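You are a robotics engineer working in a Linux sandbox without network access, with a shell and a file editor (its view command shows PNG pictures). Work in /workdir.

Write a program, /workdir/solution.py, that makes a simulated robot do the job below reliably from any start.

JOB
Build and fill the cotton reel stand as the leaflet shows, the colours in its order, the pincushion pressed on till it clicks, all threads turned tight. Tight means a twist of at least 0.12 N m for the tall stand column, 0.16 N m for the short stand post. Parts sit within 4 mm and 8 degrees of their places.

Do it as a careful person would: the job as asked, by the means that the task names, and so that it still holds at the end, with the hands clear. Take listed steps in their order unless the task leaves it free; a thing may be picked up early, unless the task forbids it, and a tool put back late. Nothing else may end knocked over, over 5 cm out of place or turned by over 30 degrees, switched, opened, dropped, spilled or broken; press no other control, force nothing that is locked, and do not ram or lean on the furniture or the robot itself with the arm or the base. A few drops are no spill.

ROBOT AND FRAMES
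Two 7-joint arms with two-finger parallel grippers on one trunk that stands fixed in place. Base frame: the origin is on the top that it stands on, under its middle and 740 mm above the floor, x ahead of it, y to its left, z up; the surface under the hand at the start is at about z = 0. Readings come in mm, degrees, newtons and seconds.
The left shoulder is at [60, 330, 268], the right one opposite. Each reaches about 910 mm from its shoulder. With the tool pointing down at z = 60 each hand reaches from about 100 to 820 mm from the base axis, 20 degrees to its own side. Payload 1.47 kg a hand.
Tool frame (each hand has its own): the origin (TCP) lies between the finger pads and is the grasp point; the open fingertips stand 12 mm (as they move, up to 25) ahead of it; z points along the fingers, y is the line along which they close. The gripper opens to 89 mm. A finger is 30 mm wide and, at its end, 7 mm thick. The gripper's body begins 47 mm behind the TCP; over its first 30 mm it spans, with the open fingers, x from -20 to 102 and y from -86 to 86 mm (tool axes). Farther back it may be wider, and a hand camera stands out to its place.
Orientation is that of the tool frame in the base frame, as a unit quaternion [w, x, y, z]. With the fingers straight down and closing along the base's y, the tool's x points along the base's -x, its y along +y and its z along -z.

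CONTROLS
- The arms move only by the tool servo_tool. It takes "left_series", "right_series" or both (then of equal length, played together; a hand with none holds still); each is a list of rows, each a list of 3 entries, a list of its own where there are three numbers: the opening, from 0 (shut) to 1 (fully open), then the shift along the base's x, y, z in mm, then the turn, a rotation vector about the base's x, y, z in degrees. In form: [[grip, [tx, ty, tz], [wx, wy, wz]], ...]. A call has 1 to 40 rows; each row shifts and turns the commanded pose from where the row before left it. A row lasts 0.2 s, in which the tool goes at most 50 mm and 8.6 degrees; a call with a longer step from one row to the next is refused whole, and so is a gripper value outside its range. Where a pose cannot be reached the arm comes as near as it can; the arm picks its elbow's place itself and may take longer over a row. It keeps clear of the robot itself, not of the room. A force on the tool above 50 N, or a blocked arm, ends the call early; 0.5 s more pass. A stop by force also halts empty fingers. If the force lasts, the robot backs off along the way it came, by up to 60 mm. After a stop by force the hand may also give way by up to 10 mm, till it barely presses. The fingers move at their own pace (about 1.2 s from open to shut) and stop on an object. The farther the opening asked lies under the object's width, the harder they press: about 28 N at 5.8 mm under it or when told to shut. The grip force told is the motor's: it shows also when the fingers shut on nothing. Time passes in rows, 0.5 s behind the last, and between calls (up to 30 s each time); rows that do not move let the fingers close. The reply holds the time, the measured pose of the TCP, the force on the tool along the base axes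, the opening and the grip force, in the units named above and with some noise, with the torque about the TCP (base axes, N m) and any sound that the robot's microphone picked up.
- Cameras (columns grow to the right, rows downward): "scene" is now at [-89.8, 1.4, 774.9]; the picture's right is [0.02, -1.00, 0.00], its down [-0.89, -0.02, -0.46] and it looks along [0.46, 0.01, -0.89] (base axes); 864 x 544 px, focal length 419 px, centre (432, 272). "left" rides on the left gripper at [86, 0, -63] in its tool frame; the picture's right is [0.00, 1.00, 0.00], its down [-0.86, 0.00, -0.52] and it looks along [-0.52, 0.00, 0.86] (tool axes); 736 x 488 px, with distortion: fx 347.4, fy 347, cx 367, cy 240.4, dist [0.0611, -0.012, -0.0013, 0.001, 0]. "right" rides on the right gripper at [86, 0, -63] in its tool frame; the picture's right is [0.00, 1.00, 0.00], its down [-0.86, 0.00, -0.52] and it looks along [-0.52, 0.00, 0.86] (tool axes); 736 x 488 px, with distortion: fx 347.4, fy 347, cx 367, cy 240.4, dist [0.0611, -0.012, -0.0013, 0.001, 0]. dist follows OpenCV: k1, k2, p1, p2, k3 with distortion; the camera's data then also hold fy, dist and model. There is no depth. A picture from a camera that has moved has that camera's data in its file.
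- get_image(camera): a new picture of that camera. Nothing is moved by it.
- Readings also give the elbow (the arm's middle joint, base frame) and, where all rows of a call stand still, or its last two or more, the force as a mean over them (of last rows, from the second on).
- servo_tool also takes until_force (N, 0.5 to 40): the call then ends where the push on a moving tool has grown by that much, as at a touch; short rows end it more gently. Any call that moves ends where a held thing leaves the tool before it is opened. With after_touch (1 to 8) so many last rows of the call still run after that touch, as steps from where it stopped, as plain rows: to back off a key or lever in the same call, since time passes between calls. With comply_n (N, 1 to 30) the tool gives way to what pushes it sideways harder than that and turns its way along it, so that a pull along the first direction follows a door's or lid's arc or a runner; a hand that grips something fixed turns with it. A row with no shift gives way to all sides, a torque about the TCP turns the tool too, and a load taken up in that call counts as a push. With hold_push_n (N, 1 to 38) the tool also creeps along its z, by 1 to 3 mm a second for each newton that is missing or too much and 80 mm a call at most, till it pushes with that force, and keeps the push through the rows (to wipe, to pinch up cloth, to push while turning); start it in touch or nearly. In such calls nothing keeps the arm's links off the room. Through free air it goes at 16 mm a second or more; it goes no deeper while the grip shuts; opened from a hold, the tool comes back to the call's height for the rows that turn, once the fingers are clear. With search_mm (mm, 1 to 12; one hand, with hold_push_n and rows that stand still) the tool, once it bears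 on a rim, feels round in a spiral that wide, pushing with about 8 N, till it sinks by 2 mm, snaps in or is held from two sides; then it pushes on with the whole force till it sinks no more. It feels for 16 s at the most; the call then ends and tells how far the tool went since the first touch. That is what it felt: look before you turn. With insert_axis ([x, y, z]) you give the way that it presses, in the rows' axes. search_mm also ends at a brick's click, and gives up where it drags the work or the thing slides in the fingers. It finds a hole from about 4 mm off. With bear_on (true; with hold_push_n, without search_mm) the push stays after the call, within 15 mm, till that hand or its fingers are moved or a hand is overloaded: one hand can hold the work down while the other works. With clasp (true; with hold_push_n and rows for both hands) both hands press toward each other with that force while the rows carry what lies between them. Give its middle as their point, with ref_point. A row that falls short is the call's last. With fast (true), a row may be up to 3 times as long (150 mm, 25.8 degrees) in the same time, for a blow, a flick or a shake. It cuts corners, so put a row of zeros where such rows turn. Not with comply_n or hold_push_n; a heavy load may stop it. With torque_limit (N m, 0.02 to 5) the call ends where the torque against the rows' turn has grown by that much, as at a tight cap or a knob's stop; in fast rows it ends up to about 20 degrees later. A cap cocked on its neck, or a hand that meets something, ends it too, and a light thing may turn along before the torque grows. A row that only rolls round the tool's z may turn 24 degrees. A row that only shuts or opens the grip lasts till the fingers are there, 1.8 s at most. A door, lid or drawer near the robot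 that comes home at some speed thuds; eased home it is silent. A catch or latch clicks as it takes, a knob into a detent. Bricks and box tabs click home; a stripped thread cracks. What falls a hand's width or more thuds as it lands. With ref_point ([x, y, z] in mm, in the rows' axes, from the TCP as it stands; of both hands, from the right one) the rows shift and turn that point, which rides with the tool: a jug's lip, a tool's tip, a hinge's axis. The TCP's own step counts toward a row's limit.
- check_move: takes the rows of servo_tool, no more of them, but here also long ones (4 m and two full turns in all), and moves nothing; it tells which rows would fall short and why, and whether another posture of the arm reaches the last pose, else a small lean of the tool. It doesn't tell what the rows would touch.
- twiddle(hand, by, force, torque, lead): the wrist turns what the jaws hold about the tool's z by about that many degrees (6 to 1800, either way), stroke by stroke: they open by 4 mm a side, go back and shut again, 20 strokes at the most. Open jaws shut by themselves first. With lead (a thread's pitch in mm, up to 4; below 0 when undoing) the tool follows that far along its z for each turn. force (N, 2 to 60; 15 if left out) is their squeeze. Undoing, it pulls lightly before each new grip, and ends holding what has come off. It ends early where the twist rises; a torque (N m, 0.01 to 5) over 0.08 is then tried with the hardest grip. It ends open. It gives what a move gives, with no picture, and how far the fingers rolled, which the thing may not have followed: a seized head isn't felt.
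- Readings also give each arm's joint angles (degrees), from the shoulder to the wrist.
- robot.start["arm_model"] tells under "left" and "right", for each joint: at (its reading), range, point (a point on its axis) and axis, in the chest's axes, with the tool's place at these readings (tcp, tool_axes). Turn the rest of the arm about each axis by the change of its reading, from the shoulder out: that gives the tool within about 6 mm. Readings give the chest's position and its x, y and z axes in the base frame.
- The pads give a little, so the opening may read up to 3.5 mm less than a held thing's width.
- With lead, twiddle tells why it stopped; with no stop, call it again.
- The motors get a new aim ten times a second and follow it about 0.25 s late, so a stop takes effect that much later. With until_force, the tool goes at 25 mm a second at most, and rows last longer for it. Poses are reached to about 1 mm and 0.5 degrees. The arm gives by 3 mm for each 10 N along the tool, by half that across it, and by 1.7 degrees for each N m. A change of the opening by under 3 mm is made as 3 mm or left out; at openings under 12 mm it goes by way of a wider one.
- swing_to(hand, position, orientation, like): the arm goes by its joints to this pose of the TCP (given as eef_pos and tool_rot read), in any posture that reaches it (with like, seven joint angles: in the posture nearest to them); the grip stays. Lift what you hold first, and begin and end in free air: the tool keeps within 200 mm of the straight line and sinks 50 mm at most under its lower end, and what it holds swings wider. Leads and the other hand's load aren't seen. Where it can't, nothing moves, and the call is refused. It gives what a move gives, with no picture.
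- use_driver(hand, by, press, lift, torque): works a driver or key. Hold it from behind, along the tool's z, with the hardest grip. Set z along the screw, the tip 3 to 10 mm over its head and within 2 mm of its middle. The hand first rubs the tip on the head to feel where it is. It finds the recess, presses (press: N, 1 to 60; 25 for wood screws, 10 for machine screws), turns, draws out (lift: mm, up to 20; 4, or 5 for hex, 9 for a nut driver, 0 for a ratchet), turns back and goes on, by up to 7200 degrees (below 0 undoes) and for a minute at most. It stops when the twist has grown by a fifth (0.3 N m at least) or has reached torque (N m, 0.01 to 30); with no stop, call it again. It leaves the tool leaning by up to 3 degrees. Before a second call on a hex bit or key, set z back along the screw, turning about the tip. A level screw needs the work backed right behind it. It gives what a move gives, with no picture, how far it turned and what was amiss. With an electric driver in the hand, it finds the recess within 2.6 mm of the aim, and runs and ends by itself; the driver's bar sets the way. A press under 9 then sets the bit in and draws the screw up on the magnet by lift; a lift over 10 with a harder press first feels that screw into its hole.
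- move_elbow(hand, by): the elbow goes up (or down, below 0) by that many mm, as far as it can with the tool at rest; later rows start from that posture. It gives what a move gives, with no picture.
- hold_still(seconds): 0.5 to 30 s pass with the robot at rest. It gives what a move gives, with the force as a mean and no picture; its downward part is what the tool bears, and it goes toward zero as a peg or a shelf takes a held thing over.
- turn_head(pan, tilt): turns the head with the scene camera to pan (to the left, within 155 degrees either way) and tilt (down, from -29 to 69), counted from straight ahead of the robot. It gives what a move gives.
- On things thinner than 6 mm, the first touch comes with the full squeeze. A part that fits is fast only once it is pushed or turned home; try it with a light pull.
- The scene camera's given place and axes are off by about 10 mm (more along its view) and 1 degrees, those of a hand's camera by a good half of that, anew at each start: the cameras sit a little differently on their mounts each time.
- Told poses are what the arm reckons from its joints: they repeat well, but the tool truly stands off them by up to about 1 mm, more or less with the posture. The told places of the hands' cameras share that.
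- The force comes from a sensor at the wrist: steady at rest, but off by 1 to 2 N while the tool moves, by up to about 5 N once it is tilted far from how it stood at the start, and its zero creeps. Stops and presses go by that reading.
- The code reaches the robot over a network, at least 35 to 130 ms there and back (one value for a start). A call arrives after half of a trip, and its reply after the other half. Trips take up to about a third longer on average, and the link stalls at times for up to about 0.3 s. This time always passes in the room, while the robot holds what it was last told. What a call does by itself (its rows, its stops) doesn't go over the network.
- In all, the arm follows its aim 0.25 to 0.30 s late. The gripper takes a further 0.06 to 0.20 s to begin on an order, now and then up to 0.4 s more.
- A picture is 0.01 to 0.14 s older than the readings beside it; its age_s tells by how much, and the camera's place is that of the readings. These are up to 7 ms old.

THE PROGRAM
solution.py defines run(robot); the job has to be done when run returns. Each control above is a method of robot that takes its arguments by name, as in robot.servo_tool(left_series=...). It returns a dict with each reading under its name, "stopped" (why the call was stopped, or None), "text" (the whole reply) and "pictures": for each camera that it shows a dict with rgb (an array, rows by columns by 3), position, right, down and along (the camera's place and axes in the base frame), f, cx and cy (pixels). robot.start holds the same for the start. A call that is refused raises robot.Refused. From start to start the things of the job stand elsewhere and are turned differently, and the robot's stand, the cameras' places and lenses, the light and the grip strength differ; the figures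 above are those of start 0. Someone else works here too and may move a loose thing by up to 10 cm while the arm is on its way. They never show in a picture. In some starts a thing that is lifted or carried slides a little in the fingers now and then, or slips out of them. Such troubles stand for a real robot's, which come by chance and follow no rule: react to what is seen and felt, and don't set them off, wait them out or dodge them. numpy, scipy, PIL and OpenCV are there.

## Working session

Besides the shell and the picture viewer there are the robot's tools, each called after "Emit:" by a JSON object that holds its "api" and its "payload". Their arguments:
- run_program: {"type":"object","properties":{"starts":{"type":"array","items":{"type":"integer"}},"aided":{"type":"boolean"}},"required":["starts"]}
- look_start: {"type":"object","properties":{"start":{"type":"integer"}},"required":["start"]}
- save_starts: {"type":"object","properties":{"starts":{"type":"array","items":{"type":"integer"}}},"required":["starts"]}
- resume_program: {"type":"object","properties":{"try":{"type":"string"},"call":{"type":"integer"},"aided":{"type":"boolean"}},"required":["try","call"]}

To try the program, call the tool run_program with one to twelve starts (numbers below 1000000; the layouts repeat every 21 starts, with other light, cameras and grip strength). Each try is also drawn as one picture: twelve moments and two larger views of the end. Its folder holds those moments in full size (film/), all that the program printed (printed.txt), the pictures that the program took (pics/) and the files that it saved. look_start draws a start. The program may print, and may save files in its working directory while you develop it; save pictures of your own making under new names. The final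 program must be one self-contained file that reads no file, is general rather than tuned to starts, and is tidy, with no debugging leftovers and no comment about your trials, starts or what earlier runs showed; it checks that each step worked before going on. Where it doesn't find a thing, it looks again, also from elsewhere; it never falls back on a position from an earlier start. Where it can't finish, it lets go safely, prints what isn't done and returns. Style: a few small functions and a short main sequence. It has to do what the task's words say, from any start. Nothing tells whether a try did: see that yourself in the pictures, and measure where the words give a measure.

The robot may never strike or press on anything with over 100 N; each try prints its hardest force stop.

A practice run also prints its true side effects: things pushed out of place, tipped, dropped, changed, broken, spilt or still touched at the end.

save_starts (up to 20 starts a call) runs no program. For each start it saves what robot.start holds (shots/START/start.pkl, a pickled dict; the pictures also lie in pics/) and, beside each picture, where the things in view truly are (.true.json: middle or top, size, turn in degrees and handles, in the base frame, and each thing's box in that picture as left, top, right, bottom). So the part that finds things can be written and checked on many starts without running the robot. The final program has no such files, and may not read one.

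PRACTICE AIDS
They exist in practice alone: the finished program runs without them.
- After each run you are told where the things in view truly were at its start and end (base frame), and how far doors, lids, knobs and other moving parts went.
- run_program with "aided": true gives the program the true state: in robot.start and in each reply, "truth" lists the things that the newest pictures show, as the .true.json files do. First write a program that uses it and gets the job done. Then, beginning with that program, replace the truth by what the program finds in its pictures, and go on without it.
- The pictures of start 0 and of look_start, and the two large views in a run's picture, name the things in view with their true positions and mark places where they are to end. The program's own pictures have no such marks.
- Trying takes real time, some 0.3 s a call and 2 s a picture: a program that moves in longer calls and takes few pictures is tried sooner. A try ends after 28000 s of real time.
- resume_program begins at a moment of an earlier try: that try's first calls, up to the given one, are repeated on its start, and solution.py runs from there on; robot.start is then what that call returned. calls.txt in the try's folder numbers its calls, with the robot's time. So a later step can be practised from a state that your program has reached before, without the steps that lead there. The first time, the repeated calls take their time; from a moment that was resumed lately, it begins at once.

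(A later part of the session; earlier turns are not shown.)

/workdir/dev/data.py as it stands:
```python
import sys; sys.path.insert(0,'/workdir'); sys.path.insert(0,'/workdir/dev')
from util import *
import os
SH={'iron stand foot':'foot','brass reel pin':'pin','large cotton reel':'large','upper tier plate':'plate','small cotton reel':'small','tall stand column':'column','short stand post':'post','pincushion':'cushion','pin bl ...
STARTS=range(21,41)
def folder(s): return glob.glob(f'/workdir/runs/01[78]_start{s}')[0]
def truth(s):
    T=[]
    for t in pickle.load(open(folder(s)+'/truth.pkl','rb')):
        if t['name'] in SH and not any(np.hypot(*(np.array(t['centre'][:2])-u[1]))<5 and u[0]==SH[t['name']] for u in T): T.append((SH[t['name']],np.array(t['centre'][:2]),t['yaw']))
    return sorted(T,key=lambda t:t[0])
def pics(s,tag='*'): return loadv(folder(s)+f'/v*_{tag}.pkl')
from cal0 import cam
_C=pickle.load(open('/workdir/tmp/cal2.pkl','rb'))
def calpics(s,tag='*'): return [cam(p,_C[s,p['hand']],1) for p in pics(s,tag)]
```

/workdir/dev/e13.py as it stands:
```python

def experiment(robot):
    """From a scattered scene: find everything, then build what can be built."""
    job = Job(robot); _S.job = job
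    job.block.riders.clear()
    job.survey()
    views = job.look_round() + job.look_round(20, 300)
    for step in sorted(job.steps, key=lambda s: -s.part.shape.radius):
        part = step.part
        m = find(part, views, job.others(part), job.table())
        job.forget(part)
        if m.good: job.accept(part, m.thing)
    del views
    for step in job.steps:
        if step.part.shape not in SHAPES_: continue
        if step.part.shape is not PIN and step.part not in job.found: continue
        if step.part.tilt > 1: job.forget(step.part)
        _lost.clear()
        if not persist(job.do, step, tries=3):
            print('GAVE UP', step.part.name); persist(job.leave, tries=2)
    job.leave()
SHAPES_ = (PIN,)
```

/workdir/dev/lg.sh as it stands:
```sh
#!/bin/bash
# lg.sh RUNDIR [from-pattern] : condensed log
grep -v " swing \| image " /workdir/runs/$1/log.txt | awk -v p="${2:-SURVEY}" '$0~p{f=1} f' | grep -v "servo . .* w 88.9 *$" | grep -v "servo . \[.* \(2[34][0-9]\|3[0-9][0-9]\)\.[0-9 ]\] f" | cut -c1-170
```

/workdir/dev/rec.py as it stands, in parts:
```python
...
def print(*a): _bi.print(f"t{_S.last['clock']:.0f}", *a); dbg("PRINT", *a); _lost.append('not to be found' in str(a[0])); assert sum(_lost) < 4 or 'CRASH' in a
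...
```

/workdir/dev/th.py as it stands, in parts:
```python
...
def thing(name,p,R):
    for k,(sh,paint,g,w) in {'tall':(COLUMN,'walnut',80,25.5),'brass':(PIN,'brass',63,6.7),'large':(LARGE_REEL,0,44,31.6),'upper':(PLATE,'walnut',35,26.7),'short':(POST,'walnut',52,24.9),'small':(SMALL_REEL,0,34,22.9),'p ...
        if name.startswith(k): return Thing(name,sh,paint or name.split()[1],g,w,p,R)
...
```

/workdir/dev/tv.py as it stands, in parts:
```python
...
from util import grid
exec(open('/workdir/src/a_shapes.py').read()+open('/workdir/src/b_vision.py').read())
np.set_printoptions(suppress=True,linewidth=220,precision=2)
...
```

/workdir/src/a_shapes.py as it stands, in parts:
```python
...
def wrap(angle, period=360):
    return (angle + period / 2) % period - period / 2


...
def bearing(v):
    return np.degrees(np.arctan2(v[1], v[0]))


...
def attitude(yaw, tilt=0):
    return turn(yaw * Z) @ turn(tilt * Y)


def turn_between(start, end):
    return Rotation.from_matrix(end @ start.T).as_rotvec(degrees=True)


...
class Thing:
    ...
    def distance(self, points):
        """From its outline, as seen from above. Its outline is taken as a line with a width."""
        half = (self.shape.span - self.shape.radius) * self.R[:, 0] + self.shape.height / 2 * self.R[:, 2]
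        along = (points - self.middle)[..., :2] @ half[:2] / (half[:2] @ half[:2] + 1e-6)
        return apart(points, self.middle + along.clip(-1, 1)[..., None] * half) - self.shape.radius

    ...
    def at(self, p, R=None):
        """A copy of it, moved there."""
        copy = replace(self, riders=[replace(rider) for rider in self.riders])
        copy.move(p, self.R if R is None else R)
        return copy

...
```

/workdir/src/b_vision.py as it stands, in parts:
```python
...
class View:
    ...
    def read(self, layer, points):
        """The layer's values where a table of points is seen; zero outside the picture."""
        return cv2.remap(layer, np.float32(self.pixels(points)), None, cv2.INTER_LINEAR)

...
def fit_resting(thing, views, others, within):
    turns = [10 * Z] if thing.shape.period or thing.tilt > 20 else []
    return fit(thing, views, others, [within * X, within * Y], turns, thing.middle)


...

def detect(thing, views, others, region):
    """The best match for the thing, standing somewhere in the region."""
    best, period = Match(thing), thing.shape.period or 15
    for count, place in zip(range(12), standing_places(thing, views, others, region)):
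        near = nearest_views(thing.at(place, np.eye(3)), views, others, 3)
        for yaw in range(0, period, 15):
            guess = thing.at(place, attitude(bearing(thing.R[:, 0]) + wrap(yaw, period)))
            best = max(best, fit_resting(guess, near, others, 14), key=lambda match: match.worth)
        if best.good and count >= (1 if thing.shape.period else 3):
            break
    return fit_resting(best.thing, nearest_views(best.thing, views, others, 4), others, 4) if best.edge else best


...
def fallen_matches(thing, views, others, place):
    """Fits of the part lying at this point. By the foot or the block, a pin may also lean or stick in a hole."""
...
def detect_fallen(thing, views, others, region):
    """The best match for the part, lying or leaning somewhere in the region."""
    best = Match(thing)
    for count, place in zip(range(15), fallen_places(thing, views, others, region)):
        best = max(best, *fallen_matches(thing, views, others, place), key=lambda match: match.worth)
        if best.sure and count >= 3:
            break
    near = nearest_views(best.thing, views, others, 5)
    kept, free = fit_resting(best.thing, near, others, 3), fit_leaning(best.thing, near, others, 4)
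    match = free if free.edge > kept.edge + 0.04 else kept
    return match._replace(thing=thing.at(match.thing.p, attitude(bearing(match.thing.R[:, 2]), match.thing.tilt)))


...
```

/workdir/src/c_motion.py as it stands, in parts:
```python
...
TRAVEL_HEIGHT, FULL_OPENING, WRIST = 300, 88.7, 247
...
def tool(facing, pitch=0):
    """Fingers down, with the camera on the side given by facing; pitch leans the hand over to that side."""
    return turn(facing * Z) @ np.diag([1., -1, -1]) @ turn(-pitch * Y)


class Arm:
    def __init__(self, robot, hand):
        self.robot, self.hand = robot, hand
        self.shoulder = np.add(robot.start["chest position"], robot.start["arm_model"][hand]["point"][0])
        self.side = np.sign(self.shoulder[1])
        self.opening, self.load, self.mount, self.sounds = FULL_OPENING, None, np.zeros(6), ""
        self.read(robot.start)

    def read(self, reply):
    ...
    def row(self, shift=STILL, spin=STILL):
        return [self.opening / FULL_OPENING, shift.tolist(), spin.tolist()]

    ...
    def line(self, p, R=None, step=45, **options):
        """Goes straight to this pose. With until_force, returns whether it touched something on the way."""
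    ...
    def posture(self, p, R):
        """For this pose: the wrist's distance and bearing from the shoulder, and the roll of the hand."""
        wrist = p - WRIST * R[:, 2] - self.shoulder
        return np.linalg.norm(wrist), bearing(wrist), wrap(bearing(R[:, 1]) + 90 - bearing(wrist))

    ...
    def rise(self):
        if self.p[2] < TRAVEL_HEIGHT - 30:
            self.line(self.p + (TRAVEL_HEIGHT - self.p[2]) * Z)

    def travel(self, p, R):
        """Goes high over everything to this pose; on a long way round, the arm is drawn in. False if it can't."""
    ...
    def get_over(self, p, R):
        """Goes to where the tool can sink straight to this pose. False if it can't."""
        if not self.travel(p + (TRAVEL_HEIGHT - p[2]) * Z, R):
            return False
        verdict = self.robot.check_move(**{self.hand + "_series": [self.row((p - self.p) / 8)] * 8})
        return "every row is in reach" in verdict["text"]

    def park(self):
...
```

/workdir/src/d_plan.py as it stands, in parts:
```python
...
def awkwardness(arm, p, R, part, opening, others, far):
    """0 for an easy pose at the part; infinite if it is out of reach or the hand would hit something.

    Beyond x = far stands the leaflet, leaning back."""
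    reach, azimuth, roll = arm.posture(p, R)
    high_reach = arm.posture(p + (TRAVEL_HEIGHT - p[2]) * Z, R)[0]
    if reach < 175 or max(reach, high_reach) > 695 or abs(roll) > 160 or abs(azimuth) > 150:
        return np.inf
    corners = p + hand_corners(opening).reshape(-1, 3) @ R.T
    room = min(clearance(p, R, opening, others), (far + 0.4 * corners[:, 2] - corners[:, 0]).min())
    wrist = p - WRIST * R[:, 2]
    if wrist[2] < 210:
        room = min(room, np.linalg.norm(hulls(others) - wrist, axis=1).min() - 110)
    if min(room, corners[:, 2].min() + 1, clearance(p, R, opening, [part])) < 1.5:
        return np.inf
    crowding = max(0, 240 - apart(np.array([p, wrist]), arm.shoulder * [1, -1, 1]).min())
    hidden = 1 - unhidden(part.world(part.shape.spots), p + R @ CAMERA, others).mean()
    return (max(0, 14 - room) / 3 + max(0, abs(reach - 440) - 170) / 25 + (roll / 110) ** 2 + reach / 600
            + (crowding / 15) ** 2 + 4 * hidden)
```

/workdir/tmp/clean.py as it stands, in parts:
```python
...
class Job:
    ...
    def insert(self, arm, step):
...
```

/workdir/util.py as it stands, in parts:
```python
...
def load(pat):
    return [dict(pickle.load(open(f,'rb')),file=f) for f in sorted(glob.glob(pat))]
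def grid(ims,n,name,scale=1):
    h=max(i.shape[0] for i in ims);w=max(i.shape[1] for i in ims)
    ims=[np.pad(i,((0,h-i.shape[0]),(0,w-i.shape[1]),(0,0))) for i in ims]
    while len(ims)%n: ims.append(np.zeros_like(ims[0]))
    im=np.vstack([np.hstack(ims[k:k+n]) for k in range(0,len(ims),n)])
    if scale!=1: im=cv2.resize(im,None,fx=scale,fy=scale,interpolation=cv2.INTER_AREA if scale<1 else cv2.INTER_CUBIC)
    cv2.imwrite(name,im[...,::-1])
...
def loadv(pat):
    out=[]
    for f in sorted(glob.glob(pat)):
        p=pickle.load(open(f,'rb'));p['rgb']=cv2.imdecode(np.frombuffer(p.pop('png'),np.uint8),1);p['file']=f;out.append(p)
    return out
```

```bash
cd /workdir && grep -n "#16[5-9] \|#17[0-9] \|#180 " runs/029_start27/log.txt | cut -c1-200; grep -c REFUSED runs/0[12]*/log.txt | grep -v ":0"; tail -5 runs/029_start27/calls.txt; python3 - <<'E'
import pickle,json
s=pickle.load(open('/workdir/shots/0/start.pkl','rb')) if __import__('os').path.exists('/workdir/shots/0/start.pkl') else None
if s:
    for h in ('left','right'):
        m=s['arm_model'][h]; print(h,{k:v for k,v in m.items()})
E
```

```text
160:   #165 t872 swing l [-129.2  737.9  330.6] f [ 0.  -0.5  0.7] tz 0.00 w 88.9    [-92  -6 -22 106  -2  79   2]
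161:   #166 t875 swing r [ 275.5 -667.   300. ] f [ 0.8 -0.3  0.7] tz -0.01 w 88.9    [-21 -58 -57 164 -68   8  18]
162:   #167 t878 swing r [ 459.8 -326.5  300.4] f [ 0.6 -0.1  1.2] tz 0.09 w 88.9    [ 18 -47 -14 165  62   5 -77]
163:   #168 t881 swing r [282.9 164.9 300.2] f [ 0.5 -0.7  0.7] tz 0.11 w 88.9    [129 -21 -62 147   7 -16 -26]
166:   #170 t883 servo r [274.5 124.6 146.5] f [ 0.5 -0.6  1.2] tz 0.12 w 21.3    
167:   #172 image right
169:   #173 t885 servo r [280.5 150.4  86.2] f [ 0.5 -0.6  0.5] tz 0.11 w 21.3    
170:   #175 image right
172:   #176 t888 servo r [282.2 161.3  58.6] f [-0.1 -0.9  0.4] tz 0.06 w 21.3 5    
173:   #177 t890 servo r [283.3 161.9  47.2] f [ 0.  -0.3  2.7] tz 0.14 w 21.3 3    
174:   #178 t892 servo r [283.3 162.1  47. ] f [-0.5  0.   3.2] tz 0.13 w 6.6    
175:   #179 t893 servo r [283.  161.5  76.9] f [ 0.6 -0.1  0.2] tz 0.10 w 6.6    
177:   #180 t895 servo r [282.8 161.9 299.9] f [0.5 0.2 0.8] tz 0.09 w 6.6    
runs/014_start2/log.txt:1
runs/015_start2/log.txt:7
runs/019_start42/log.txt:2
runs/019_start43/log.txt:27
runs/019_start45/log.txt:4
runs/029_start27/log.txt:309
603 888.0 s servo_tool
604 890.4 s servo_tool
605 891.8 s servo_tool
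606 893.2 s servo_tool
607 894.9 s servo_tool
left {'at': [40.15, -10.43, -12.74, 119.58, -2.41, 70.62, -151.61], 'range': [[-175.0, 175.0], [-116.0, 118.0], [-175.0, 175.0], [-3.0, 181.0], [-175.0, 175.0], [-95.0, 178.0], [-175.0, 175.0]], 'point': [[60.0, 330.0, 0.0], [60.0, 330.0, 0.0], [19.5, 364.2, 288.2], [65.4, 340.6, 297.5], [373.7, 177.5, 256.8], [373.7, 177.5, 256.8], [440.6, 141.3, 159.8]], 'axis': [[0.0, 0.0, -1.0], [0.6447, 0.7644, 0.0], [0.1384, -0.1167, -0.9835], [0.4631, 0.8854, -0.0399], [-0.8297, 0.4489, 0.3319], [0.4758, 0.8796, -0.0002], [0.0002, 0.0001, 1.0]], 'slides': [False, False, False, False, False, False, False], 'tcp': [440.5, 141.3, 10.0], 'tool_axes': [[-1.0, 0.0003, 0.0002], [0.0003, 1.0, -0.0001], [-0.0002, -0.0001, -1.0]]}
right {'at': [63.76, -29.76, -25.27, 121.71, -12.24, 85.67, -137.54], 'range': [[-175.0, 175.0], [-116.0, 118.0], [-175.0, 175.0], [-3.0, 181.0], [-175.0, 175.0], [-95.0, 178.0], [-175.0, 175.0]], 'point': [[60.0, -330.0, 0.0], [60.0, -330.0, 0.0], [-4.3, -460.5, 254.4], [34.0, -433.4, 277.9], [301.5, -211.5, 328.0], [301.5, -211.5, 328.0], [357.7, -160.1, 231.1]], 'axis': [[0.0, 0.0, 1.0], [-0.8969, 0.4422, 0.0], [-0.2195, -0.4453, 0.8681], [-0.6472, 0.7323, 0.212], [0.7365, 0.6724, -0.0743], [-0.6742, 0.7385, 0.0005], [0.0006, 0.0012, -1.0]], 'slides': [False, False, False, False, False, False, False], 'tcp': [357.8, -159.9, 81.3], 'tool_axes': [[-1.0, 0.0012, -0.0006], [0.0012, 1.0, 0.0012], [0.0006, 0.0012, -1.0]]}
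```

View /workdir/runs/029_start27/film.png

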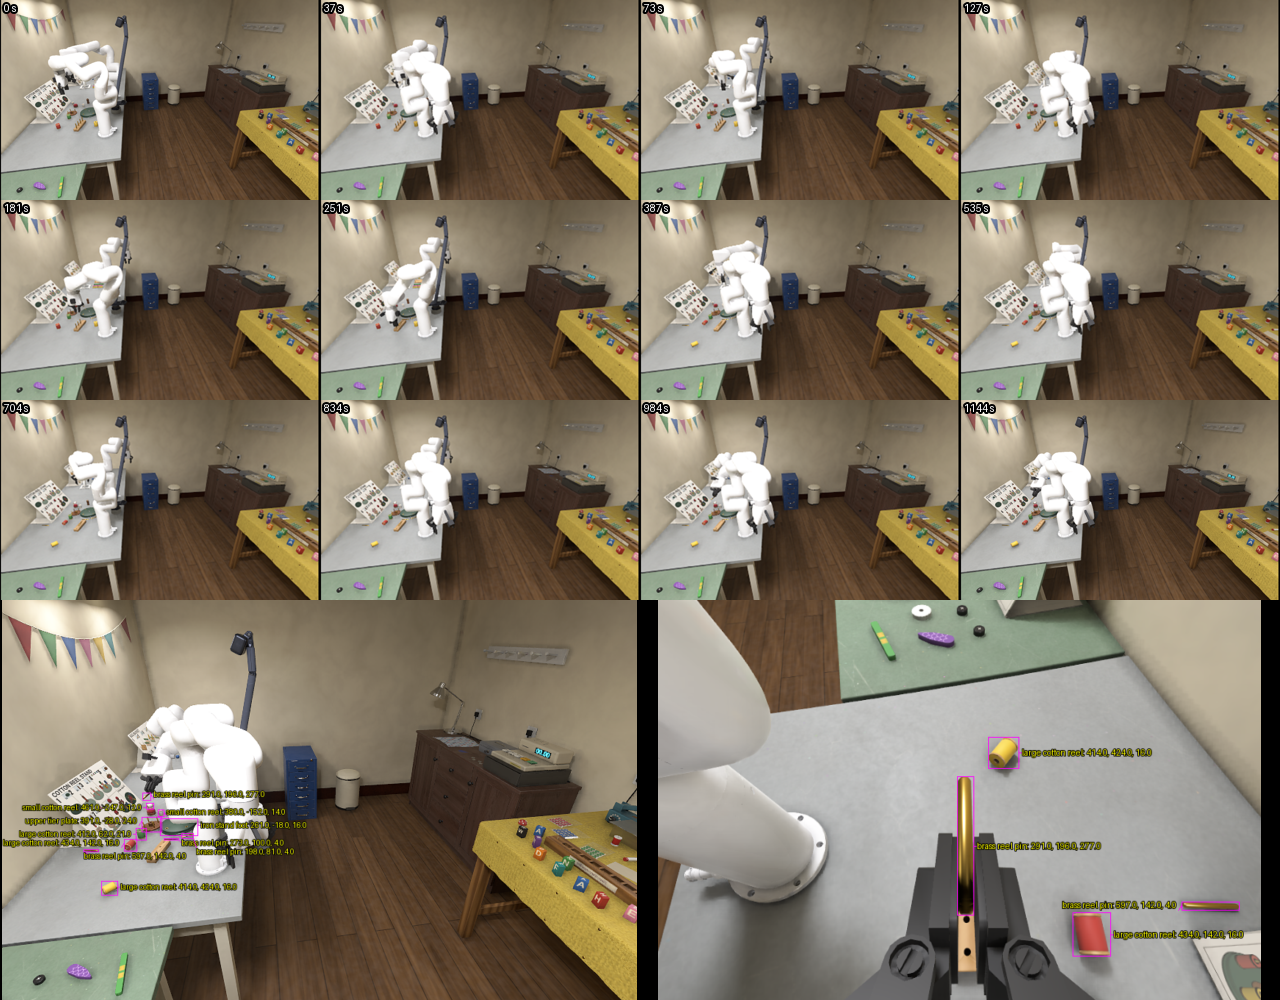

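```bash
cd /workdir && cat > dev/sub.py <<'E'
A,B,C,D,J=['/workdir/src/'+n for n in ('a_shapes.py','b_vision.py','c_motion.py','d_plan.py','e_job.py')]
def sub(f,a,b):
    s=open(f).read(); assert s.count(a)==1,(f,a,s.count(a)); open(f,'w').write(s.replace(a,b))
E
python3 - <<'E'
exec(open('/workdir/dev/sub.py').read())
sub(C,'''class Arm:''','''def upright(R):
    """The tool turned fingers down, if it leans far. The arm swings safely only between such poses."""
    return R if R[2, 2] < -0.82 else tool(bearing(R[:, 1]) + 90)


class Arm:''')
sub(C,"self.line(self.p + (TRAVEL_HEIGHT - self.p[2]) * Z)","self.line(self.p + (TRAVEL_HEIGHT - self.p[2]) * Z, upright(self.R))")
sub(C,'''        if not self.travel(p + (TRAVEL_HEIGHT - p[2]) * Z, R):
            return False
        verdict = self.robot.check_move(**{self.hand + "_series": [self.row((p - self.p) / 8)] * 8})
        return "every row is in reach" in verdict["text"]
''','''        if not self.travel(p + (TRAVEL_HEIGHT - p[2]) * Z, upright(R)):
            return False
        rows = [self.row((p - self.p) / 8, turn_between(self.R, R) / 8)] * 8
        return "every row is in reach" in self.robot.check_move(**{self.hand + "_series": rows})["text"]
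''')
sub(D,'''    reach, azimuth, roll = arm.posture(p, R)
    high_reach = arm.posture(p + (TRAVEL_HEIGHT - p[2]) * Z, R)[0]
    if reach < 175 or max(reach, high_reach) > 695 or abs(roll) > 160 or abs(azimuth) > 150:
        return np.inf
''','''    for pose in (p + (TRAVEL_HEIGHT - p[2]) * Z, upright(R)), (p, R):
        reach, azimuth, roll = arm.posture(*pose)
        if not 175 < reach < 695 or abs(roll) > 160 or abs(azimuth) > 150:
            return np.inf
''')
sub(B,'''def detect(thing, views, others, region):''','''def best_of(matches, others):
    """The best of the matches that are possible: not sunk into the table, nor in the place of another part."""
    parts = [other for other in others if other.grasp]
    possible = [match for match in matches if not match.edge or match.thing.bottom > -2
                and all(part.distance(match.thing.middle) > 0 for part in parts)]
    return max(possible, key=lambda match: match.worth)


def detect(thing, views, others, region):''')
sub(B,'''        for yaw in range(0, period, 15):
            guess = thing.at(place, attitude(bearing(thing.R[:, 0]) + wrap(yaw, period)))
            best = max(best, fit_resting(guess, near, others, 14), key=lambda match: match.worth)
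''','''        guesses = [thing.at(place, attitude(bearing(thing.R[:, 0]) + wrap(yaw, period))) for yaw in range(0, period, 15)]
        best = best_of([best, *[fit_resting(guess, near, others, 14) for guess in guesses]], others)
''')
sub(B,"best = max(best, *fallen_matches(thing, views, others, place), key=lambda match: match.worth)","best = best_of([best, *fallen_matches(thing, views, others, place)], others)")
sub(B,"match = free if free.edge > kept.edge + 0.04 else kept","match = free if free.edge > kept.edge + 0.04 and free.thing.bottom > -2 else kept")
E
./build.sh dev/e13.py && python3 -c "import solution"
```

```text
(no output)
```

Emit:
{"api": "resume_program", "payload": {"try": "027_start27", "call": 427, "aided": true}}

```text
start 27: the program ran to its end; ended at 1333 s after 463 calls; force stops 0; side effects: none; picture: runs/030_start27/film.png
truly, at the start (base frame, mm): iron stand foot middle [261.0, -18.0, 16.0], turned -90.0 degrees; brass reel pin middle [305.0, 254.0, 37.0], turned 76.0 degrees; brass reel pin middle [297.0, 221.0, 37.0], turned 76.0 degrees; brass reel pin middle [289.0, 188.0, 37.0], turned 76.0 degrees; brass reel pin middle [280.0, 155.0, 37.0], turned 76.0 degrees; large cotton reel middle [427.0, 55.0, 21.0], turned -13.0 degrees; large cotton reel middle [469.0, 200.0, 21.0], turned -31.0 degrees; large cotton reel middle [157.0, 216.0, 21.0], turned -2.0 degrees; upper tier plate middle [430.0, -33.0, 21.0], turned 80.0 degrees; small cotton reel middle [476.0, -231.0, 14.0], turned -170.0 degrees; small cotton reel middle [355.0, -169.0, 14.0], turned 150.0 degrees; short stand post middle [320.0, -238.0, 31.0], turned -76.0 degrees; pincushion middle [432.0, -172.0, 18.0], turned -156.0 degrees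; reel stand leaflet middle [630.0, -105.0, 133.0], turned -95.0 degrees; pin block middle [293.0, 205.0, 11.0], turned -104.0 degrees
truly, at the end (base frame, mm): iron stand foot middle [261.0, -18.0, 16.0], turned -90.0 degrees; brass reel pin middle [597.0, 142.0, 4.0], turned 77.0 degrees; brass reel pin middle [307.0, -63.0, 38.0], turned -61.0 degrees; brass reel pin middle [200.0, 21.0, 23.0], turned -74.0 degrees; brass reel pin middle [306.0, 28.0, 38.0], turned -95.0 degrees; large cotton reel middle [149.0, -68.0, 16.0], turned -72.0 degrees; large cotton reel middle [412.0, 62.0, 21.0], turned -14.0 degrees; large cotton reel middle [434.0, 142.0, 16.0], turned -14.0 degrees; large cotton reel middle [414.0, 424.0, 16.0], turned -49.0 degrees; upper tier plate middle [391.0, -28.0, 24.0], turned 81.0 degrees; small cotton reel middle [171.0, -148.0, 14.0], turned -128.0 degrees; small cotton reel middle [461.0, -247.0, 12.0], turned 135.0 degrees; small cotton reel middle [132.0, 57.0, 14.0], turned -25.0 degrees; small cotton reel middle [380.0, -152.0, 14.0], turned 149.0 degrees; tall stand column middle [125.0, -138.0, 61.0], turned 43.0 degrees; pincushion middle [431.0, -168.0, 18.0], turned -178.0 degrees
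t1183 no hand can get at the brass pin 3
t1183 no hand can get at the brass pin 3
t1183 no hand can get at the brass pin 3
t1183 GAVE UP brass pin 3
```

```bash
cd /workdir && dev/lg.sh 030_start27 FETCH | head -170
```

```text
FETCH t752 brass pin 1 brass pin 1
SEARCH t752 brass pin 1
   fallen brass pin 1 [296.3 189.3  40.5] tilt 60 dir 58 e0.36 c0.44 true-est [ -6.3   5.7 -15.5] tilt 90 ddir 19
   fallen brass pin 1 [275.8 172.1   3.3] tilt 90 dir -119 e0.00 c0.00 true-est [14.2 22.9 21.7] tilt 90 ddir 16
   fallen brass pin 1 [198.3  81.3   3.3] tilt 90 dir 28 e0.54 c0.61 true-est [-0.3 -0.3  0.7] tilt 90 ddir -1
   fallen brass pin 1 [198.7  80.2   3.3] tilt 90 dir 28 e0.47 c0.51 true-est [-0.7  0.8  0.7] tilt 90 ddir -1
HOVER t947 brass pin 1 brass pin 1
   grip left cost 12.6 180 30 tilt 90 dir 28 [198.7  80.2   3.3]
   #212 t949 servo l [263.3 114.2 124.8] f [-1.4 -1.7  0.7] tz -0.11 w 21.3    
   fit brass pin 1 2+1 d [-0.3 -0.9  0. ] [-0.   0.   1.3] e0.55 c0.35 true-est [-0.   1.1  0.7] tilt 90 ddir -3
   #215 t951 servo l [238.9 103.4  63.4] f [-1.3 -1.3  0.8] tz -0.06 w 21.3    
   fit brass pin 1 2+1 d [-0.1 -0.1  0. ] [-0.  -0.   0.5] e0.53 c0.56 true-est [0.2 0.9 0.7] tilt 90 ddir -3
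   #218 t955 servo l [224.   96.   36.9] f [-1.3 -1.2  0.7] tz -0.05 w 21.3 5    
   #219 t957 servo l [225.5  95.6  25.6] f [-1.4 -1.2  1.4] tz -0.05 w 21.3 3 stopped in row 9 (left hand): touch   
   #220 t958 servo l [225.6  95.5  25.6] f [-1.3 -1.1  0.7] tz -0.03 w 6.6    
   #221 t960 servo l [225.1  95.7  55.4] f [-1.2 -1.2  0.4] tz -0.06 w 6.6    
AIM t960 left brass pin 1
   #225 t966 servo l [320.5  12.4 125.6] f [-1.  -0.6  0.4] tz -0.08 w 6.6    
   held brass pin 1 [ 0.1 -0.5 -0. ] [0. 0. 0.] e0.58 true-est [-0.2  0.4  0.2] tilt 179 
   fit foot 2+1 d [-0.1  0.   0. ] [0.  0.  0.1] e0.65 c0.68 true-est [ 0.3 -0.1  6. ] tilt 0 dyaw -0.6
INSERT t967 left brass pin 1
   #228 t968 servo l [321.8  12.3  98.8] f [-0.7 -0.5  0.2] tz -0.07 w 6.6    
   #229 t970 servo l [320.7  12.5  86.5] f [-0.7 -0.8  0.7] tz -0.07 w 6.6    
   #230 t971 servo l [321.2  12.2  76.4] f [-0.8 -0.5  0.6] tz -0.07 w 6.6 3    
   #231 t973 servo l [321.5  12.5  69.5] f [-0.5 -1.   1.3] tz -0.07 w 6.6 6 stopped in row 3 (left hand): touch   
   fit foot 2+1 d [-0.5 -0.2  0. ] [ 0.   0.  -0.1] e0.54 c0.38 true-est [0.8 0.1 6. ] tilt 0 dyaw -0.5
   #234 t975 servo l [321.4  12.6  69.4] f [-0.7 -0.7  0.8] tz -0.06 w 16.1    
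SEEN_IN_PLACE t975 left brass pin 1
   #235 t976 servo l [321.6  13.   99.3] f [-0.8 -0.6  0.4] tz -0.06 w 16.1    
   #236 t977 servo l [321.   12.6 154. ] f [-0.9 -0.8  0.8] tz -0.08 w 16.1    
   fit foot 2+1 d [0.5 0.  0. ] [ 0.  0. -0.] e0.59 c0.73 true-est [0.3 0.1 6. ] tilt 0 dyaw -0.5
   fit brass pin 1 0+2 d [0. 0. 0.] [ 0.3  0.1 -0. ] e0.64 c0.36 true-est [0.4 0.7 0. ] tilt 180
FETCH t978 brass pin 2 brass pin 2
SEARCH t978 brass pin 2
   fallen brass pin 2 [274.5  99.5   3.3] tilt 90 dir 175 e0.46 c0.49 true-est [-1.5  0.5  0.7] tilt 90 ddir 0
   fallen brass pin 2 [272.4  99.7   3.3] tilt 90 dir -5 e0.52 c0.50 true-est [0.6 0.3 0.7] tilt 90 ddir -0
HOVER t1068 brass pin 2 brass pin 2
   grip right cost 16.3 180 45 tilt 90 dir -5 [272.4  99.7   3.3]
   #293 t1070 servo r [330.1  94.7 126.9] f [ 0.3 -0.2 -0.1] tz 0.01 w 20.6    
   fit brass pin 2 2+1 d [-0.2  1.9  0. ] [ 0.   0.  -0.8] e0.59 c0.48 true-est [ 0.8 -1.2  0.7] tilt 90 ddir 0
   #296 t1073 servo r [308.2  99.   67.7] f [ 0.3 -0.5 -0.1] tz -0.03 w 20.6    
   fit brass pin 2 2+1 d [-0.1  0.   0. ] [ 0.   0.  -0.2] e0.55 c0.60 true-est [ 0.9 -1.1  0.7] tilt 90 ddir 1
   #299 t1076 servo r [295.6  98.9  40.9] f [ 0.6 -0.5  0.1] tz -0.02 w 20.6 5    
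   #300 t1079 servo r [297.   99.1  29.4] f [ 0.8 -0.7  0.7] tz -0.01 w 20.6 3 stopped in row 10 (right hand): touch   
   #301 t1080 servo r [297.   99.   29.3] f [ 0.4 -0.4 -0.1] tz 0.00 w 6.6    
   #302 t1082 servo r [296.9  98.9  59.3] f [ 0.7 -0.5 -0.4] tz -0.02 w 6.6    
AIM t1082 right brass pin 2
   #303 t1084 servo r [296.3  99.1 298.6] f [ 0.3 -0.1  0. ] tz 0.04 w 6.6    
   #306 t1091 servo r [239.9  32.1 120.3] f [ 0.2 -0.4 -0.4] tz -0.03 w 6.6    
   held brass pin 2 [-21.4  -5.4  -6.9] [-4.4 15.7  0.2] e0.58 true-est [14.   2.5  9.1] tilt 179 SLID
   fit foot 2+1 d [-0.8  1.1  0. ] [0.  0.  0.3] e0.63 c0.52 true-est [ 1.1 -0.9  6. ] tilt 0 dyaw -0.7
INSERT t1092 right brass pin 2
   #309 t1094 servo r [242.5  34.5 108.6] f [ 0.5 -0.2 -0.4] tz 0.02 w 6.6    
   #310 t1095 servo r [242.5  34.6  98.4] f [ 0.5 -0.2 -0.4] tz 0.02 w 6.6    
   #311 t1096 servo r [242.3  35.1  87.7] f [ 0.4  0.3 -0.3] tz 0.05 w 6.6 3    
   #312 t1098 servo r [242.3  34.9  81.4] f [ 0.5 -0.6  0.8] tz -0.01 w 6.6 6 stopped in row 3 (right hand): touch   
   fit foot 2+1 d [0.6 0.1 0. ] [0.  0.  0.1] e0.43 c0.65 true-est [ 0.4 -1.   6. ] tilt 0 dyaw -0.8
   #315 t1100 servo r [242.3  35.   81.4] f [ 0.3 -0.3  0. ] tz 0.00 w 16.1    
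SEEN_IN_PLACE t1100 right brass pin 2
   #316 t1101 servo r [242.2  35.  111.6] f [ 0.4 -0.2 -0.1] tz 0.01 w 16.1    
   #317 t1102 servo r [242.5  34.6 166.9] f [ 0.6 -0.1 -0.1] tz 0.02 w 16.1    
   fit foot 2+1 d [-0.6 -0.9  0. ] [ 0.   0.  -0.4] e0.50 c0.47 true-est [ 1.1 -0.1  6. ] tilt 0 dyaw -0.3
   fit brass pin 2 0+2 d [0. 0. 0.] [ 0.1  4.  -0. ] e0.38 c0.57 true-est [-16.7  -6.1 -14.9] tilt 90
FETCH t1103 brass pin 3 brass pin 3
SEARCH t1103 brass pin 3
   #320 t1106 servo r [242.   35.6 299.8] f [ 0.4 -0.1  0. ] tz 0.02 w 16.1    
   fallen brass pin 3 [201.   21.6  23.3] tilt 90 dir -164 e0.49 c0.66 true-est [-1.  -0.6 -0.3] tilt 90 ddir -0
   fallen brass pin 3 [200.6  20.4  20.1] tilt 80 dir -166 e0.52 c0.62 true-est [-0.6  0.6  2.9] tilt 90 ddir 2
PRINT no hand can get at the brass pin 3
FETCH t1183 brass pin 3 brass pin 3
PRINT no hand can get at the brass pin 3
FETCH t1183 brass pin 3 brass pin 3
PRINT no hand can get at the brass pin 3
PRINT GAVE UP brass pin 3
FETCH t1206 brass pin 4 brass pin 4
SEARCH t1206 brass pin 4
   fallen brass pin 4 [296.2 218.1  26. ] tilt 31 dir -89 e0.37 c0.61 true-est [ -6.2 -23.1  -1. ] tilt 90
   fallen brass pin 4 [288.7 197.2  20.2] tilt 81 dir 75 e0.48 c0.42 true-est [ 1.3 -2.2  4.8] tilt 90 ddir 2
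HOVER t1287 brass pin 4 brass pin 4
   grip left cost 13.4 180 30 tilt 81 dir 75 [288.7 197.2  20.2]
   #427 t1289 servo l [304.4 259.4 146.2] f [-0.7 -0.3  0.6] tz 0.06 w 20.6    
   fit brass pin 4 2+1 d [ 3.7 -0.9  0. ] [ 0.  -0.   4.5] e0.44 c0.60 true-est [ 0.  -1.8  4.8] tilt 90 ddir -3
   #430 t1291 servo l [297.5 236.9  86. ] f [-1.1 -0.4  0.3] tz 0.10 w 20.6    
   fit brass pin 4 2+1 d [-0.6 -0.7  0. ] [-0.   0.  -0.8] e0.47 c0.64 true-est [ 0.3 -1.   4.8] tilt 90 ddir -2
   #433 t1294 servo l [295.4 223.5  60.3] f [-0.9 -0.2  0.3] tz 0.09 w 20.6 5    
   #434 t1297 servo l [294.4 222.3  49.4] f [-1.  -0.4  1. ] tz 0.07 w 20.6 3 stopped in row 9 (left hand): touch   
   #435 t1298 servo l [293.5 222.4  49.4] f [-1.  -0.9  1.2] tz 0.08 w 6.6    
   #436 t1299 servo l [293.4 222.3  79.6] f [-1.  -0.8  0.2] tz 0.08 w 6.6    
AIM t1299 left brass pin 4
   #440 t1306 servo l [322.7 -79.8 126.3] f [-1.  -0.1  1. ] tz -0.06 w 6.6    
   held brass pin 4 [-1.   1.2  2.8] [0.4 0.4 0. ] e0.46 true-est [ 4.6 -4.7 -2.6] tilt 171 SLID
   fit foot 2+1 d [0.4 0.  0. ] [0.  0.  0.4] e0.50 c0.47 true-est [ 0.7 -0.2  6. ] tilt 0 dyaw -0.7
INSERT t1307 left brass pin 4
   #443 t1308 servo l [324.2 -81.   94.3] f [-1.4 -0.3  0.4] tz -0.08 w 6.6    
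   #444 t1310 servo l [323.6 -80.6  84. ] f [-1.  -0.3  0.7] tz -0.07 w 6.6    
   #445 t1311 servo l [323.7 -80.7  83.4] f [-1.1 -0.3  1.5] tz -0.07 w 6.6 3 stopped in row 3 (left hand): touch   
   #446 t1312 servo l [323.3 -80.1  99.4] f [-1.2 -0.5  0.4] tz -0.09 w 6.6    
   held brass pin 4 [ 9.7 -9.4 -1.9] [-7.5 -7.5 -0.1] e0.52 true-est [-0.3  0.2 -1.2] tilt 170 SLID
   fit foot 2+1 d [-0.7  0.4  0. ] [0.  0.  0.1] e0.53 c0.42 true-est [ 1.4 -0.6  6. ] tilt 0 dyaw -0.8
   #449 t1314 servo l [322.9 -79.6  93.1] f [-1.7 -0.8  0.5] tz -0.16 w 6.6    
   #450 t1316 servo l [323.4 -81.4  83.4] f [-1.4 -0.4  0.8] tz -0.12 w 6.6    
   #451 t1318 servo l [323.1 -79.8  71.8] f [-1.6 -1.   1. ] tz -0.14 w 6.6 3    
   #452 t1319 servo l [322.5 -79.5  65.7] f [-1.2 -0.6  1.9] tz -0.13 w 6.6 6 stopped in row 3 (left hand): touch   
   fit foot 2+1 d [0.6 0.1 0. ] [ 0.   0.  -0.5] e0.45 c0.09 true-est [ 0.8 -0.6  6. ] tilt 0 dyaw -0.3
   #455 t1322 servo l [322.5 -79.5  65.6] f [-1.4 -0.5  0.9] tz -0.12 w 16.1    
SEEN_IN_PLACE t1322 left brass pin 4
   #456 t1323 servo l [322.  -79.1  95.7] f [-1.8 -0.5  0.8] tz -0.15 w 16.1    
   #457 t1324 servo l [321.6 -79.  150.5] f [-1.7 -0.7  0.9] tz -0.16 w 16.1    
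   fit foot 2+1 d [ 0.  -0.5  0. ] [0.  0.  0.2] e0.40 c0.53 true-est [ 0.8 -0.1  6. ] tilt 0 dyaw -0.6
   fit brass pin 4 0+2 d [0. 0. 0.] [ 0.2  0.3 -0. ] e0.58 c0.51 true-est [ 0.9 -0.2  0. ] tilt 180
wall 805.9913730621338 cpu 213.827173866
```

```bash
cd /workdir && cat dev/th.py; grep -n -B3 "held brass pin 2" runs/030_start27/log.txt | cut -c1-150;  grep -n -B3 "held brass pin 4" runs/030_start27/log.txt | cut -c1-150; python3 - <<'E'
import glob,re,collections,numpy as np
S=collections.defaultdict(list)
for f in sorted(glob.glob('/workdir/runs/02[0-2]*/log.txt')):
    L=open(f).read().split('\n');ph=None
    for l in L:
        if re.match('[A-Z_]{3,} ',l): ph=l.split()[0];first=True
        m=re.match(r'   fit (\w+ \w+).* e([\d.-]+) c([\d.-]+)',l)
        if m and ph in('SEEN_IN_PLACE','CHECK','INSPECT','VERIFY') and not m[1].startswith('foot') and first:
            S[m[1]].append((float(m[2]),float(m[3])));first=False
for k,v in S.items(): v=np.array(v);print(k,len(v),np.percentile(v[:,0],[0,10,50]),np.percentile(v[:,1],[0,10,50]))
E
grep -ho "^[A-Z_]\{3,\} " runs/022*/log.txt | sort | uniq -c
```

```text
import sys; sys.path.insert(0,'/workdir'); sys.path.insert(0,'/workdir/dev')
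from util import loadv,grid
exec(open('/workdir/dev/tv.py').read().split("if __name__")[0])
def thing(name,p,R):
    for k,(sh,paint,g,w) in {'tall':(COLUMN,'walnut',80,25.5),'brass':(PIN,'brass',63,6.7),'large':(LARGE_REEL,0,44,31.6),'upper':(PLATE,'walnut',35,26.7),'short':(POST,'walnut',52,24.9),'small':(SMALL_REEL,0,34,22.9),'pincush':(CUSHION,'crimson',28,42),'foot':(FOOT,'iron',0,0),'pin block':(BLOCK,'beech',0,0),'arm':(ARM_BASE,'white',0,0),'head':(HEAD_POLE,'iron',0,0)}.items():
        if name.startswith(k): return Thing(name,sh,paint or name.split()[1],g,w,p,R)
def view(p):
    a=FA();a.mount=p['mount'];return mk(a,p)
KIND = {FOOT: 'iron stand', COLUMN: 'tall', PIN: 'brass', PLATE: 'upper', POST: 'short', CUSHION: 'pincush', LARGE_REEL: 'large', SMALL_REEL: 'small', BLOCK: 'pin block'}
def true(t,p):
    c=t.world(t.shape.height/2*Z);T=[u for u in p['truth'] if u['name'].startswith(KIND[t.shape])]
    if not T: return None,None
    u=min(T,key=lambda u:np.linalg.norm(u['centre']-c));return u['centre']-c,u['tilt']
def held(p):
    T=[thing(*t) for t in p['things'] if t[0]==p['load'][0]]
    return min(T,key=lambda t:np.linalg.norm(t.p-p['p']+40*Z))
if __name__=='__main__':
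  np.set_printoptions(precision=1)
  for pat in sys.argv[1:]:
    for p in loadv(f'/workdir/runs/{pat}*/v*.pkl'):
        if not p.get('load'): continue
        v=view(p);t=held(p);x,y=heading(bearing(v.R[:,1])+90),v.R[:,1];B=np.array([x,y,Z]);piv=v.p+12*v.R[:,2]
        d,tilt=true(t,p);line=f"{p['file'][-19:-4]} {t.name[:9]:9} true {None if d is None else B@d} {tilt}"
        for sh,tu in (([2*x,2*y],[]),([3*x,1.5*y,10*Z],[10*y])):
            m=fit(t,[v],[],sh,tu,pivot=piv);line+=f" | {B@(m.thing.p-t.p)} {turn_between(t.R,m.thing.R)@y:.1f} e{m.edge:.2f}"
        print(line)
286-   #304 t1088 swing r [240.4  33.7 299.1] f [ 0.5  0.4 -0.3] tz 0.04 w 6.6    [ 79 -14 -14 120  -4  74  51]
287-   #306 t1091 servo r [239.9  32.1 120.3] f [ 0.2 -0.4 -0.4] tz -0.03 w 6.6    
288-   #308 image right
289:   held brass pin 2 [-21.4  -5.4  -6.9] [-4.4 15.7  0.2] e0.58 true-est [14.   2.5  9.1] tilt 179 SLID
413-   #438 t1305 swing l [322.8 -80.4 299.6] f [-1.4 -0.7  0.4] tz -0.10 w 6.6    [ 48  32  10  62   2 117  14]
414-   #440 t1306 servo l [322.7 -79.8 126.3] f [-1.  -0.1  1. ] tz -0.06 w 6.6    
415-   #442 image left
416:   held brass pin 4 [-1.   1.2  2.8] [0.4 0.4 0. ] e0.46 true-est [ 4.6 -4.7 -2.6] tilt 171 SLID
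--
421-   #445 t1311 servo l [323.7 -80.7  83.4] f [-1.1 -0.3  1.5] tz -0.07 w 6.6 3 stopped in row 3 (left hand): touch   
422-   #446 t1312 servo l [323.3 -80.1  99.4] f [-1.2 -0.5  0.4] tz -0.09 w 6.6    
423-   #448 image left
424:   held brass pin 4 [ 9.7 -9.4 -1.9] [-7.5 -7.5 -0.1] e0.52 true-est [-0.3  0.2 -1.2] tilt 170 SLID
    126 AIM 
    125 CONFIRM 
    141 FETCH 
    125 INSERT 
      7 PRESS 
     24 PRINT 
     16 SCREW 
      6 SEARCH 
      8 SURVEY 
```

```bash
cd /workdir && sed -n 1,46p dev/tv.py; python3 - <<'E'
import glob,re,collections,numpy as np
S=collections.defaultdict(list)
for f in sorted(glob.glob('/workdir/runs/02[0-2]*/log.txt')):
    L=open(f).read().split('\n');ph=None
    for l in L:
        if re.match('[A-Z_]{3,} ',l): ph=l.split()[0];first=True
        m=re.match(r'   fit (\w+ \w+).* e([\d.-]+) c([\d.-]+)',l)
        if m and ph in('CONFIRM',) and not m[1].startswith('foot') and first:
            S[m[1]].append((float(m[2]),float(m[3])));first=False
for k,v in S.items(): v=np.array(v);print(k,len(v),np.percentile(v[:,0],[0,10,50]).round(2),np.percentile(v[:,1],[0,10,50]).round(2))
E
python3 - <<'E'
import sys; sys.path.insert(0,'/workdir')
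from util import *
P=[loadv(f'/workdir/runs/030_start27/v{n:04d}*.pkl')[0] for n in (227,308,319,442)]
grid([p['rgb'][60:440,217:517] for p in P],4,'/workdir/tmp/a.png',1.4)
E
```

```text
import sys,time; sys.path.insert(0,'/workdir/dev')
import data
from util import grid
exec(open('/workdir/src/a_shapes.py').read()+open('/workdir/src/b_vision.py').read())
np.set_printoptions(suppress=True,linewidth=220,precision=2)
class FA:
    def __init__(s): s.mount=np.zeros(6);s.eye=np.array([86,0,-63.]);s.axes=np.array([[0,1,0],[-.8557,0,-.5174],[-.5174,0,.8557]]).T
def mk(arm,p):
    arm.p,arm.R,arm.width=p['p'],p['R'],p['w'];v=View(arm,p);v.rgb=p['rgb'];v.file=p['file'];return v
def kit():
    T=[Thing('block',BLOCK,'beech',riders=[Thing('pin',PIN,'brass',63,6.7,p=p) for p in SLOTS]),Thing('plate',PLATE,'walnut',35,26.7),Thing('column',COLUMN,'walnut',80,25.5),Thing('cushion',CUSHION,'crimson',28,42)]
    T+=[Thing(c,LARGE_REEL,c,44,31.6) for c in ('green','blue','yellow','red')]+[Thing('post',POST,'walnut',52,24.9)]
    return T+[Thing(c,SMALL_REEL,c,34,22.9) for c in ('pink','pink','white','white')]
def show(view,things,others=(),scale=2):
    im=cv2.resize(view.rgb,None,fx=scale,fy=scale,interpolation=cv2.INTER_CUBIC)
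    for t in things:
        pts,_=view.outline([t,*t.riders],[o for o in [*things,*others] if o is not t])
        for u in view.pixels(pts): cv2.circle(im,tuple(np.int32(((u+.5)*scale-.5)*16)),12,(0,255,255),-1,cv2.LINE_AA,4)
    return im
def scene(s,verbose=True):
    t0=time.time();A={'left':FA(),'right':FA()};P=data.pics(s);V=[mk(A[p['hand']],p) for p in P];T=data.truth(s);t1=time.time()
    foot,e,c=detect(Thing('foot',FOOT,'iron'),V[:6],[],((60,-450),(480,450)))
    F=[t for t in T if t[0]=='foot'][0]
    err=lambda f:np.r_[f.p[:2]-F[1],wrap(bearing(f.R[:,0])-F[2],90)].round(1)
    line=f'{s} foot {err(foot)} {e:.2f} {c:.2f}'
    for h in ('right','left'):
        f2=calibrate(A[h],[v for v in V if v.arm is A[h]],foot)
        if f2 is None: print(line,'CAL FAIL');return
        foot=f2;line+=f' {err(foot)}'
    for v in V: v.mount(v.arm.mount);v.mask_fingers()
    if verbose: print(line,f'{t1-t0:.1f}s {time.time()-t1:.1f}s')
    return V,foot,T
if __name__=='__main__':
  for s in map(int,sys.argv[1:]):
    r=scene(s)
    if not r: continue
    V,foot,T=r;known=[foot]+[Thing('base',ARM_BASE,'white',p=np.array([60,y,0.])) for y in (-330,330)];line='   ';t0=time.time()
    for t in kit():
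        t,e,c=detect(t,V,known,((-40,foot.p[1]-480),(570,foot.p[1]+480)))
        if not e: line+=f' {t.name} NONE';continue
        known+=[t,*t.riders];n={LARGE_REEL:'large',SMALL_REEL:'small'}.get(t.shape,t.name)
        D=[(np.hypot(*(t.p[:2]-u[1])),u) for u in T if u[0]==n]
        d,u=min(D,key=lambda d:d[0]) if D else (-1,None)
        y=f'/{wrap(bearing(t.R[:,0])-u[2],90):.0f}d' if u and n in('block','plate') else ''
        line+=f" {t.name[:3]} {'!!' if d>3 else ''}{d:.1f}{y}({e*100:.0f},{c*100:.0f})"
    print(line,f'{time.time()-t0:.0f}s')
tall stand 9 [0.38 0.38 0.41] [0.2  0.22 0.38]
brass pin 36 [0.53 0.57 0.65] [0.07 0.15 0.58]
large green 9 [0.58 0.58 0.61] [0.64 0.7  0.78]
large blue 9 [0.59 0.6  0.64] [0.41 0.45 0.73]
large yellow 9 [0.56 0.57 0.59] [0.75 0.76 0.77]
large red 9 [0.62 0.62 0.65] [0.6  0.66 0.78]
upper tier 9 [0.48 0.48 0.5 ] [0.32 0.36 0.56]
short stand 9 [0.44 0.45 0.49] [0.12 0.13 0.2 ]
small white 17 [0.44 0.63 0.65] [0.32 0.42 0.56]
small pink 17 [0.49 0.53 0.61] [0.58 0.63 0.7 ]
pincushion 2 8 [0.38 0.41 0.46] [0.56 0.63 0.68]
```

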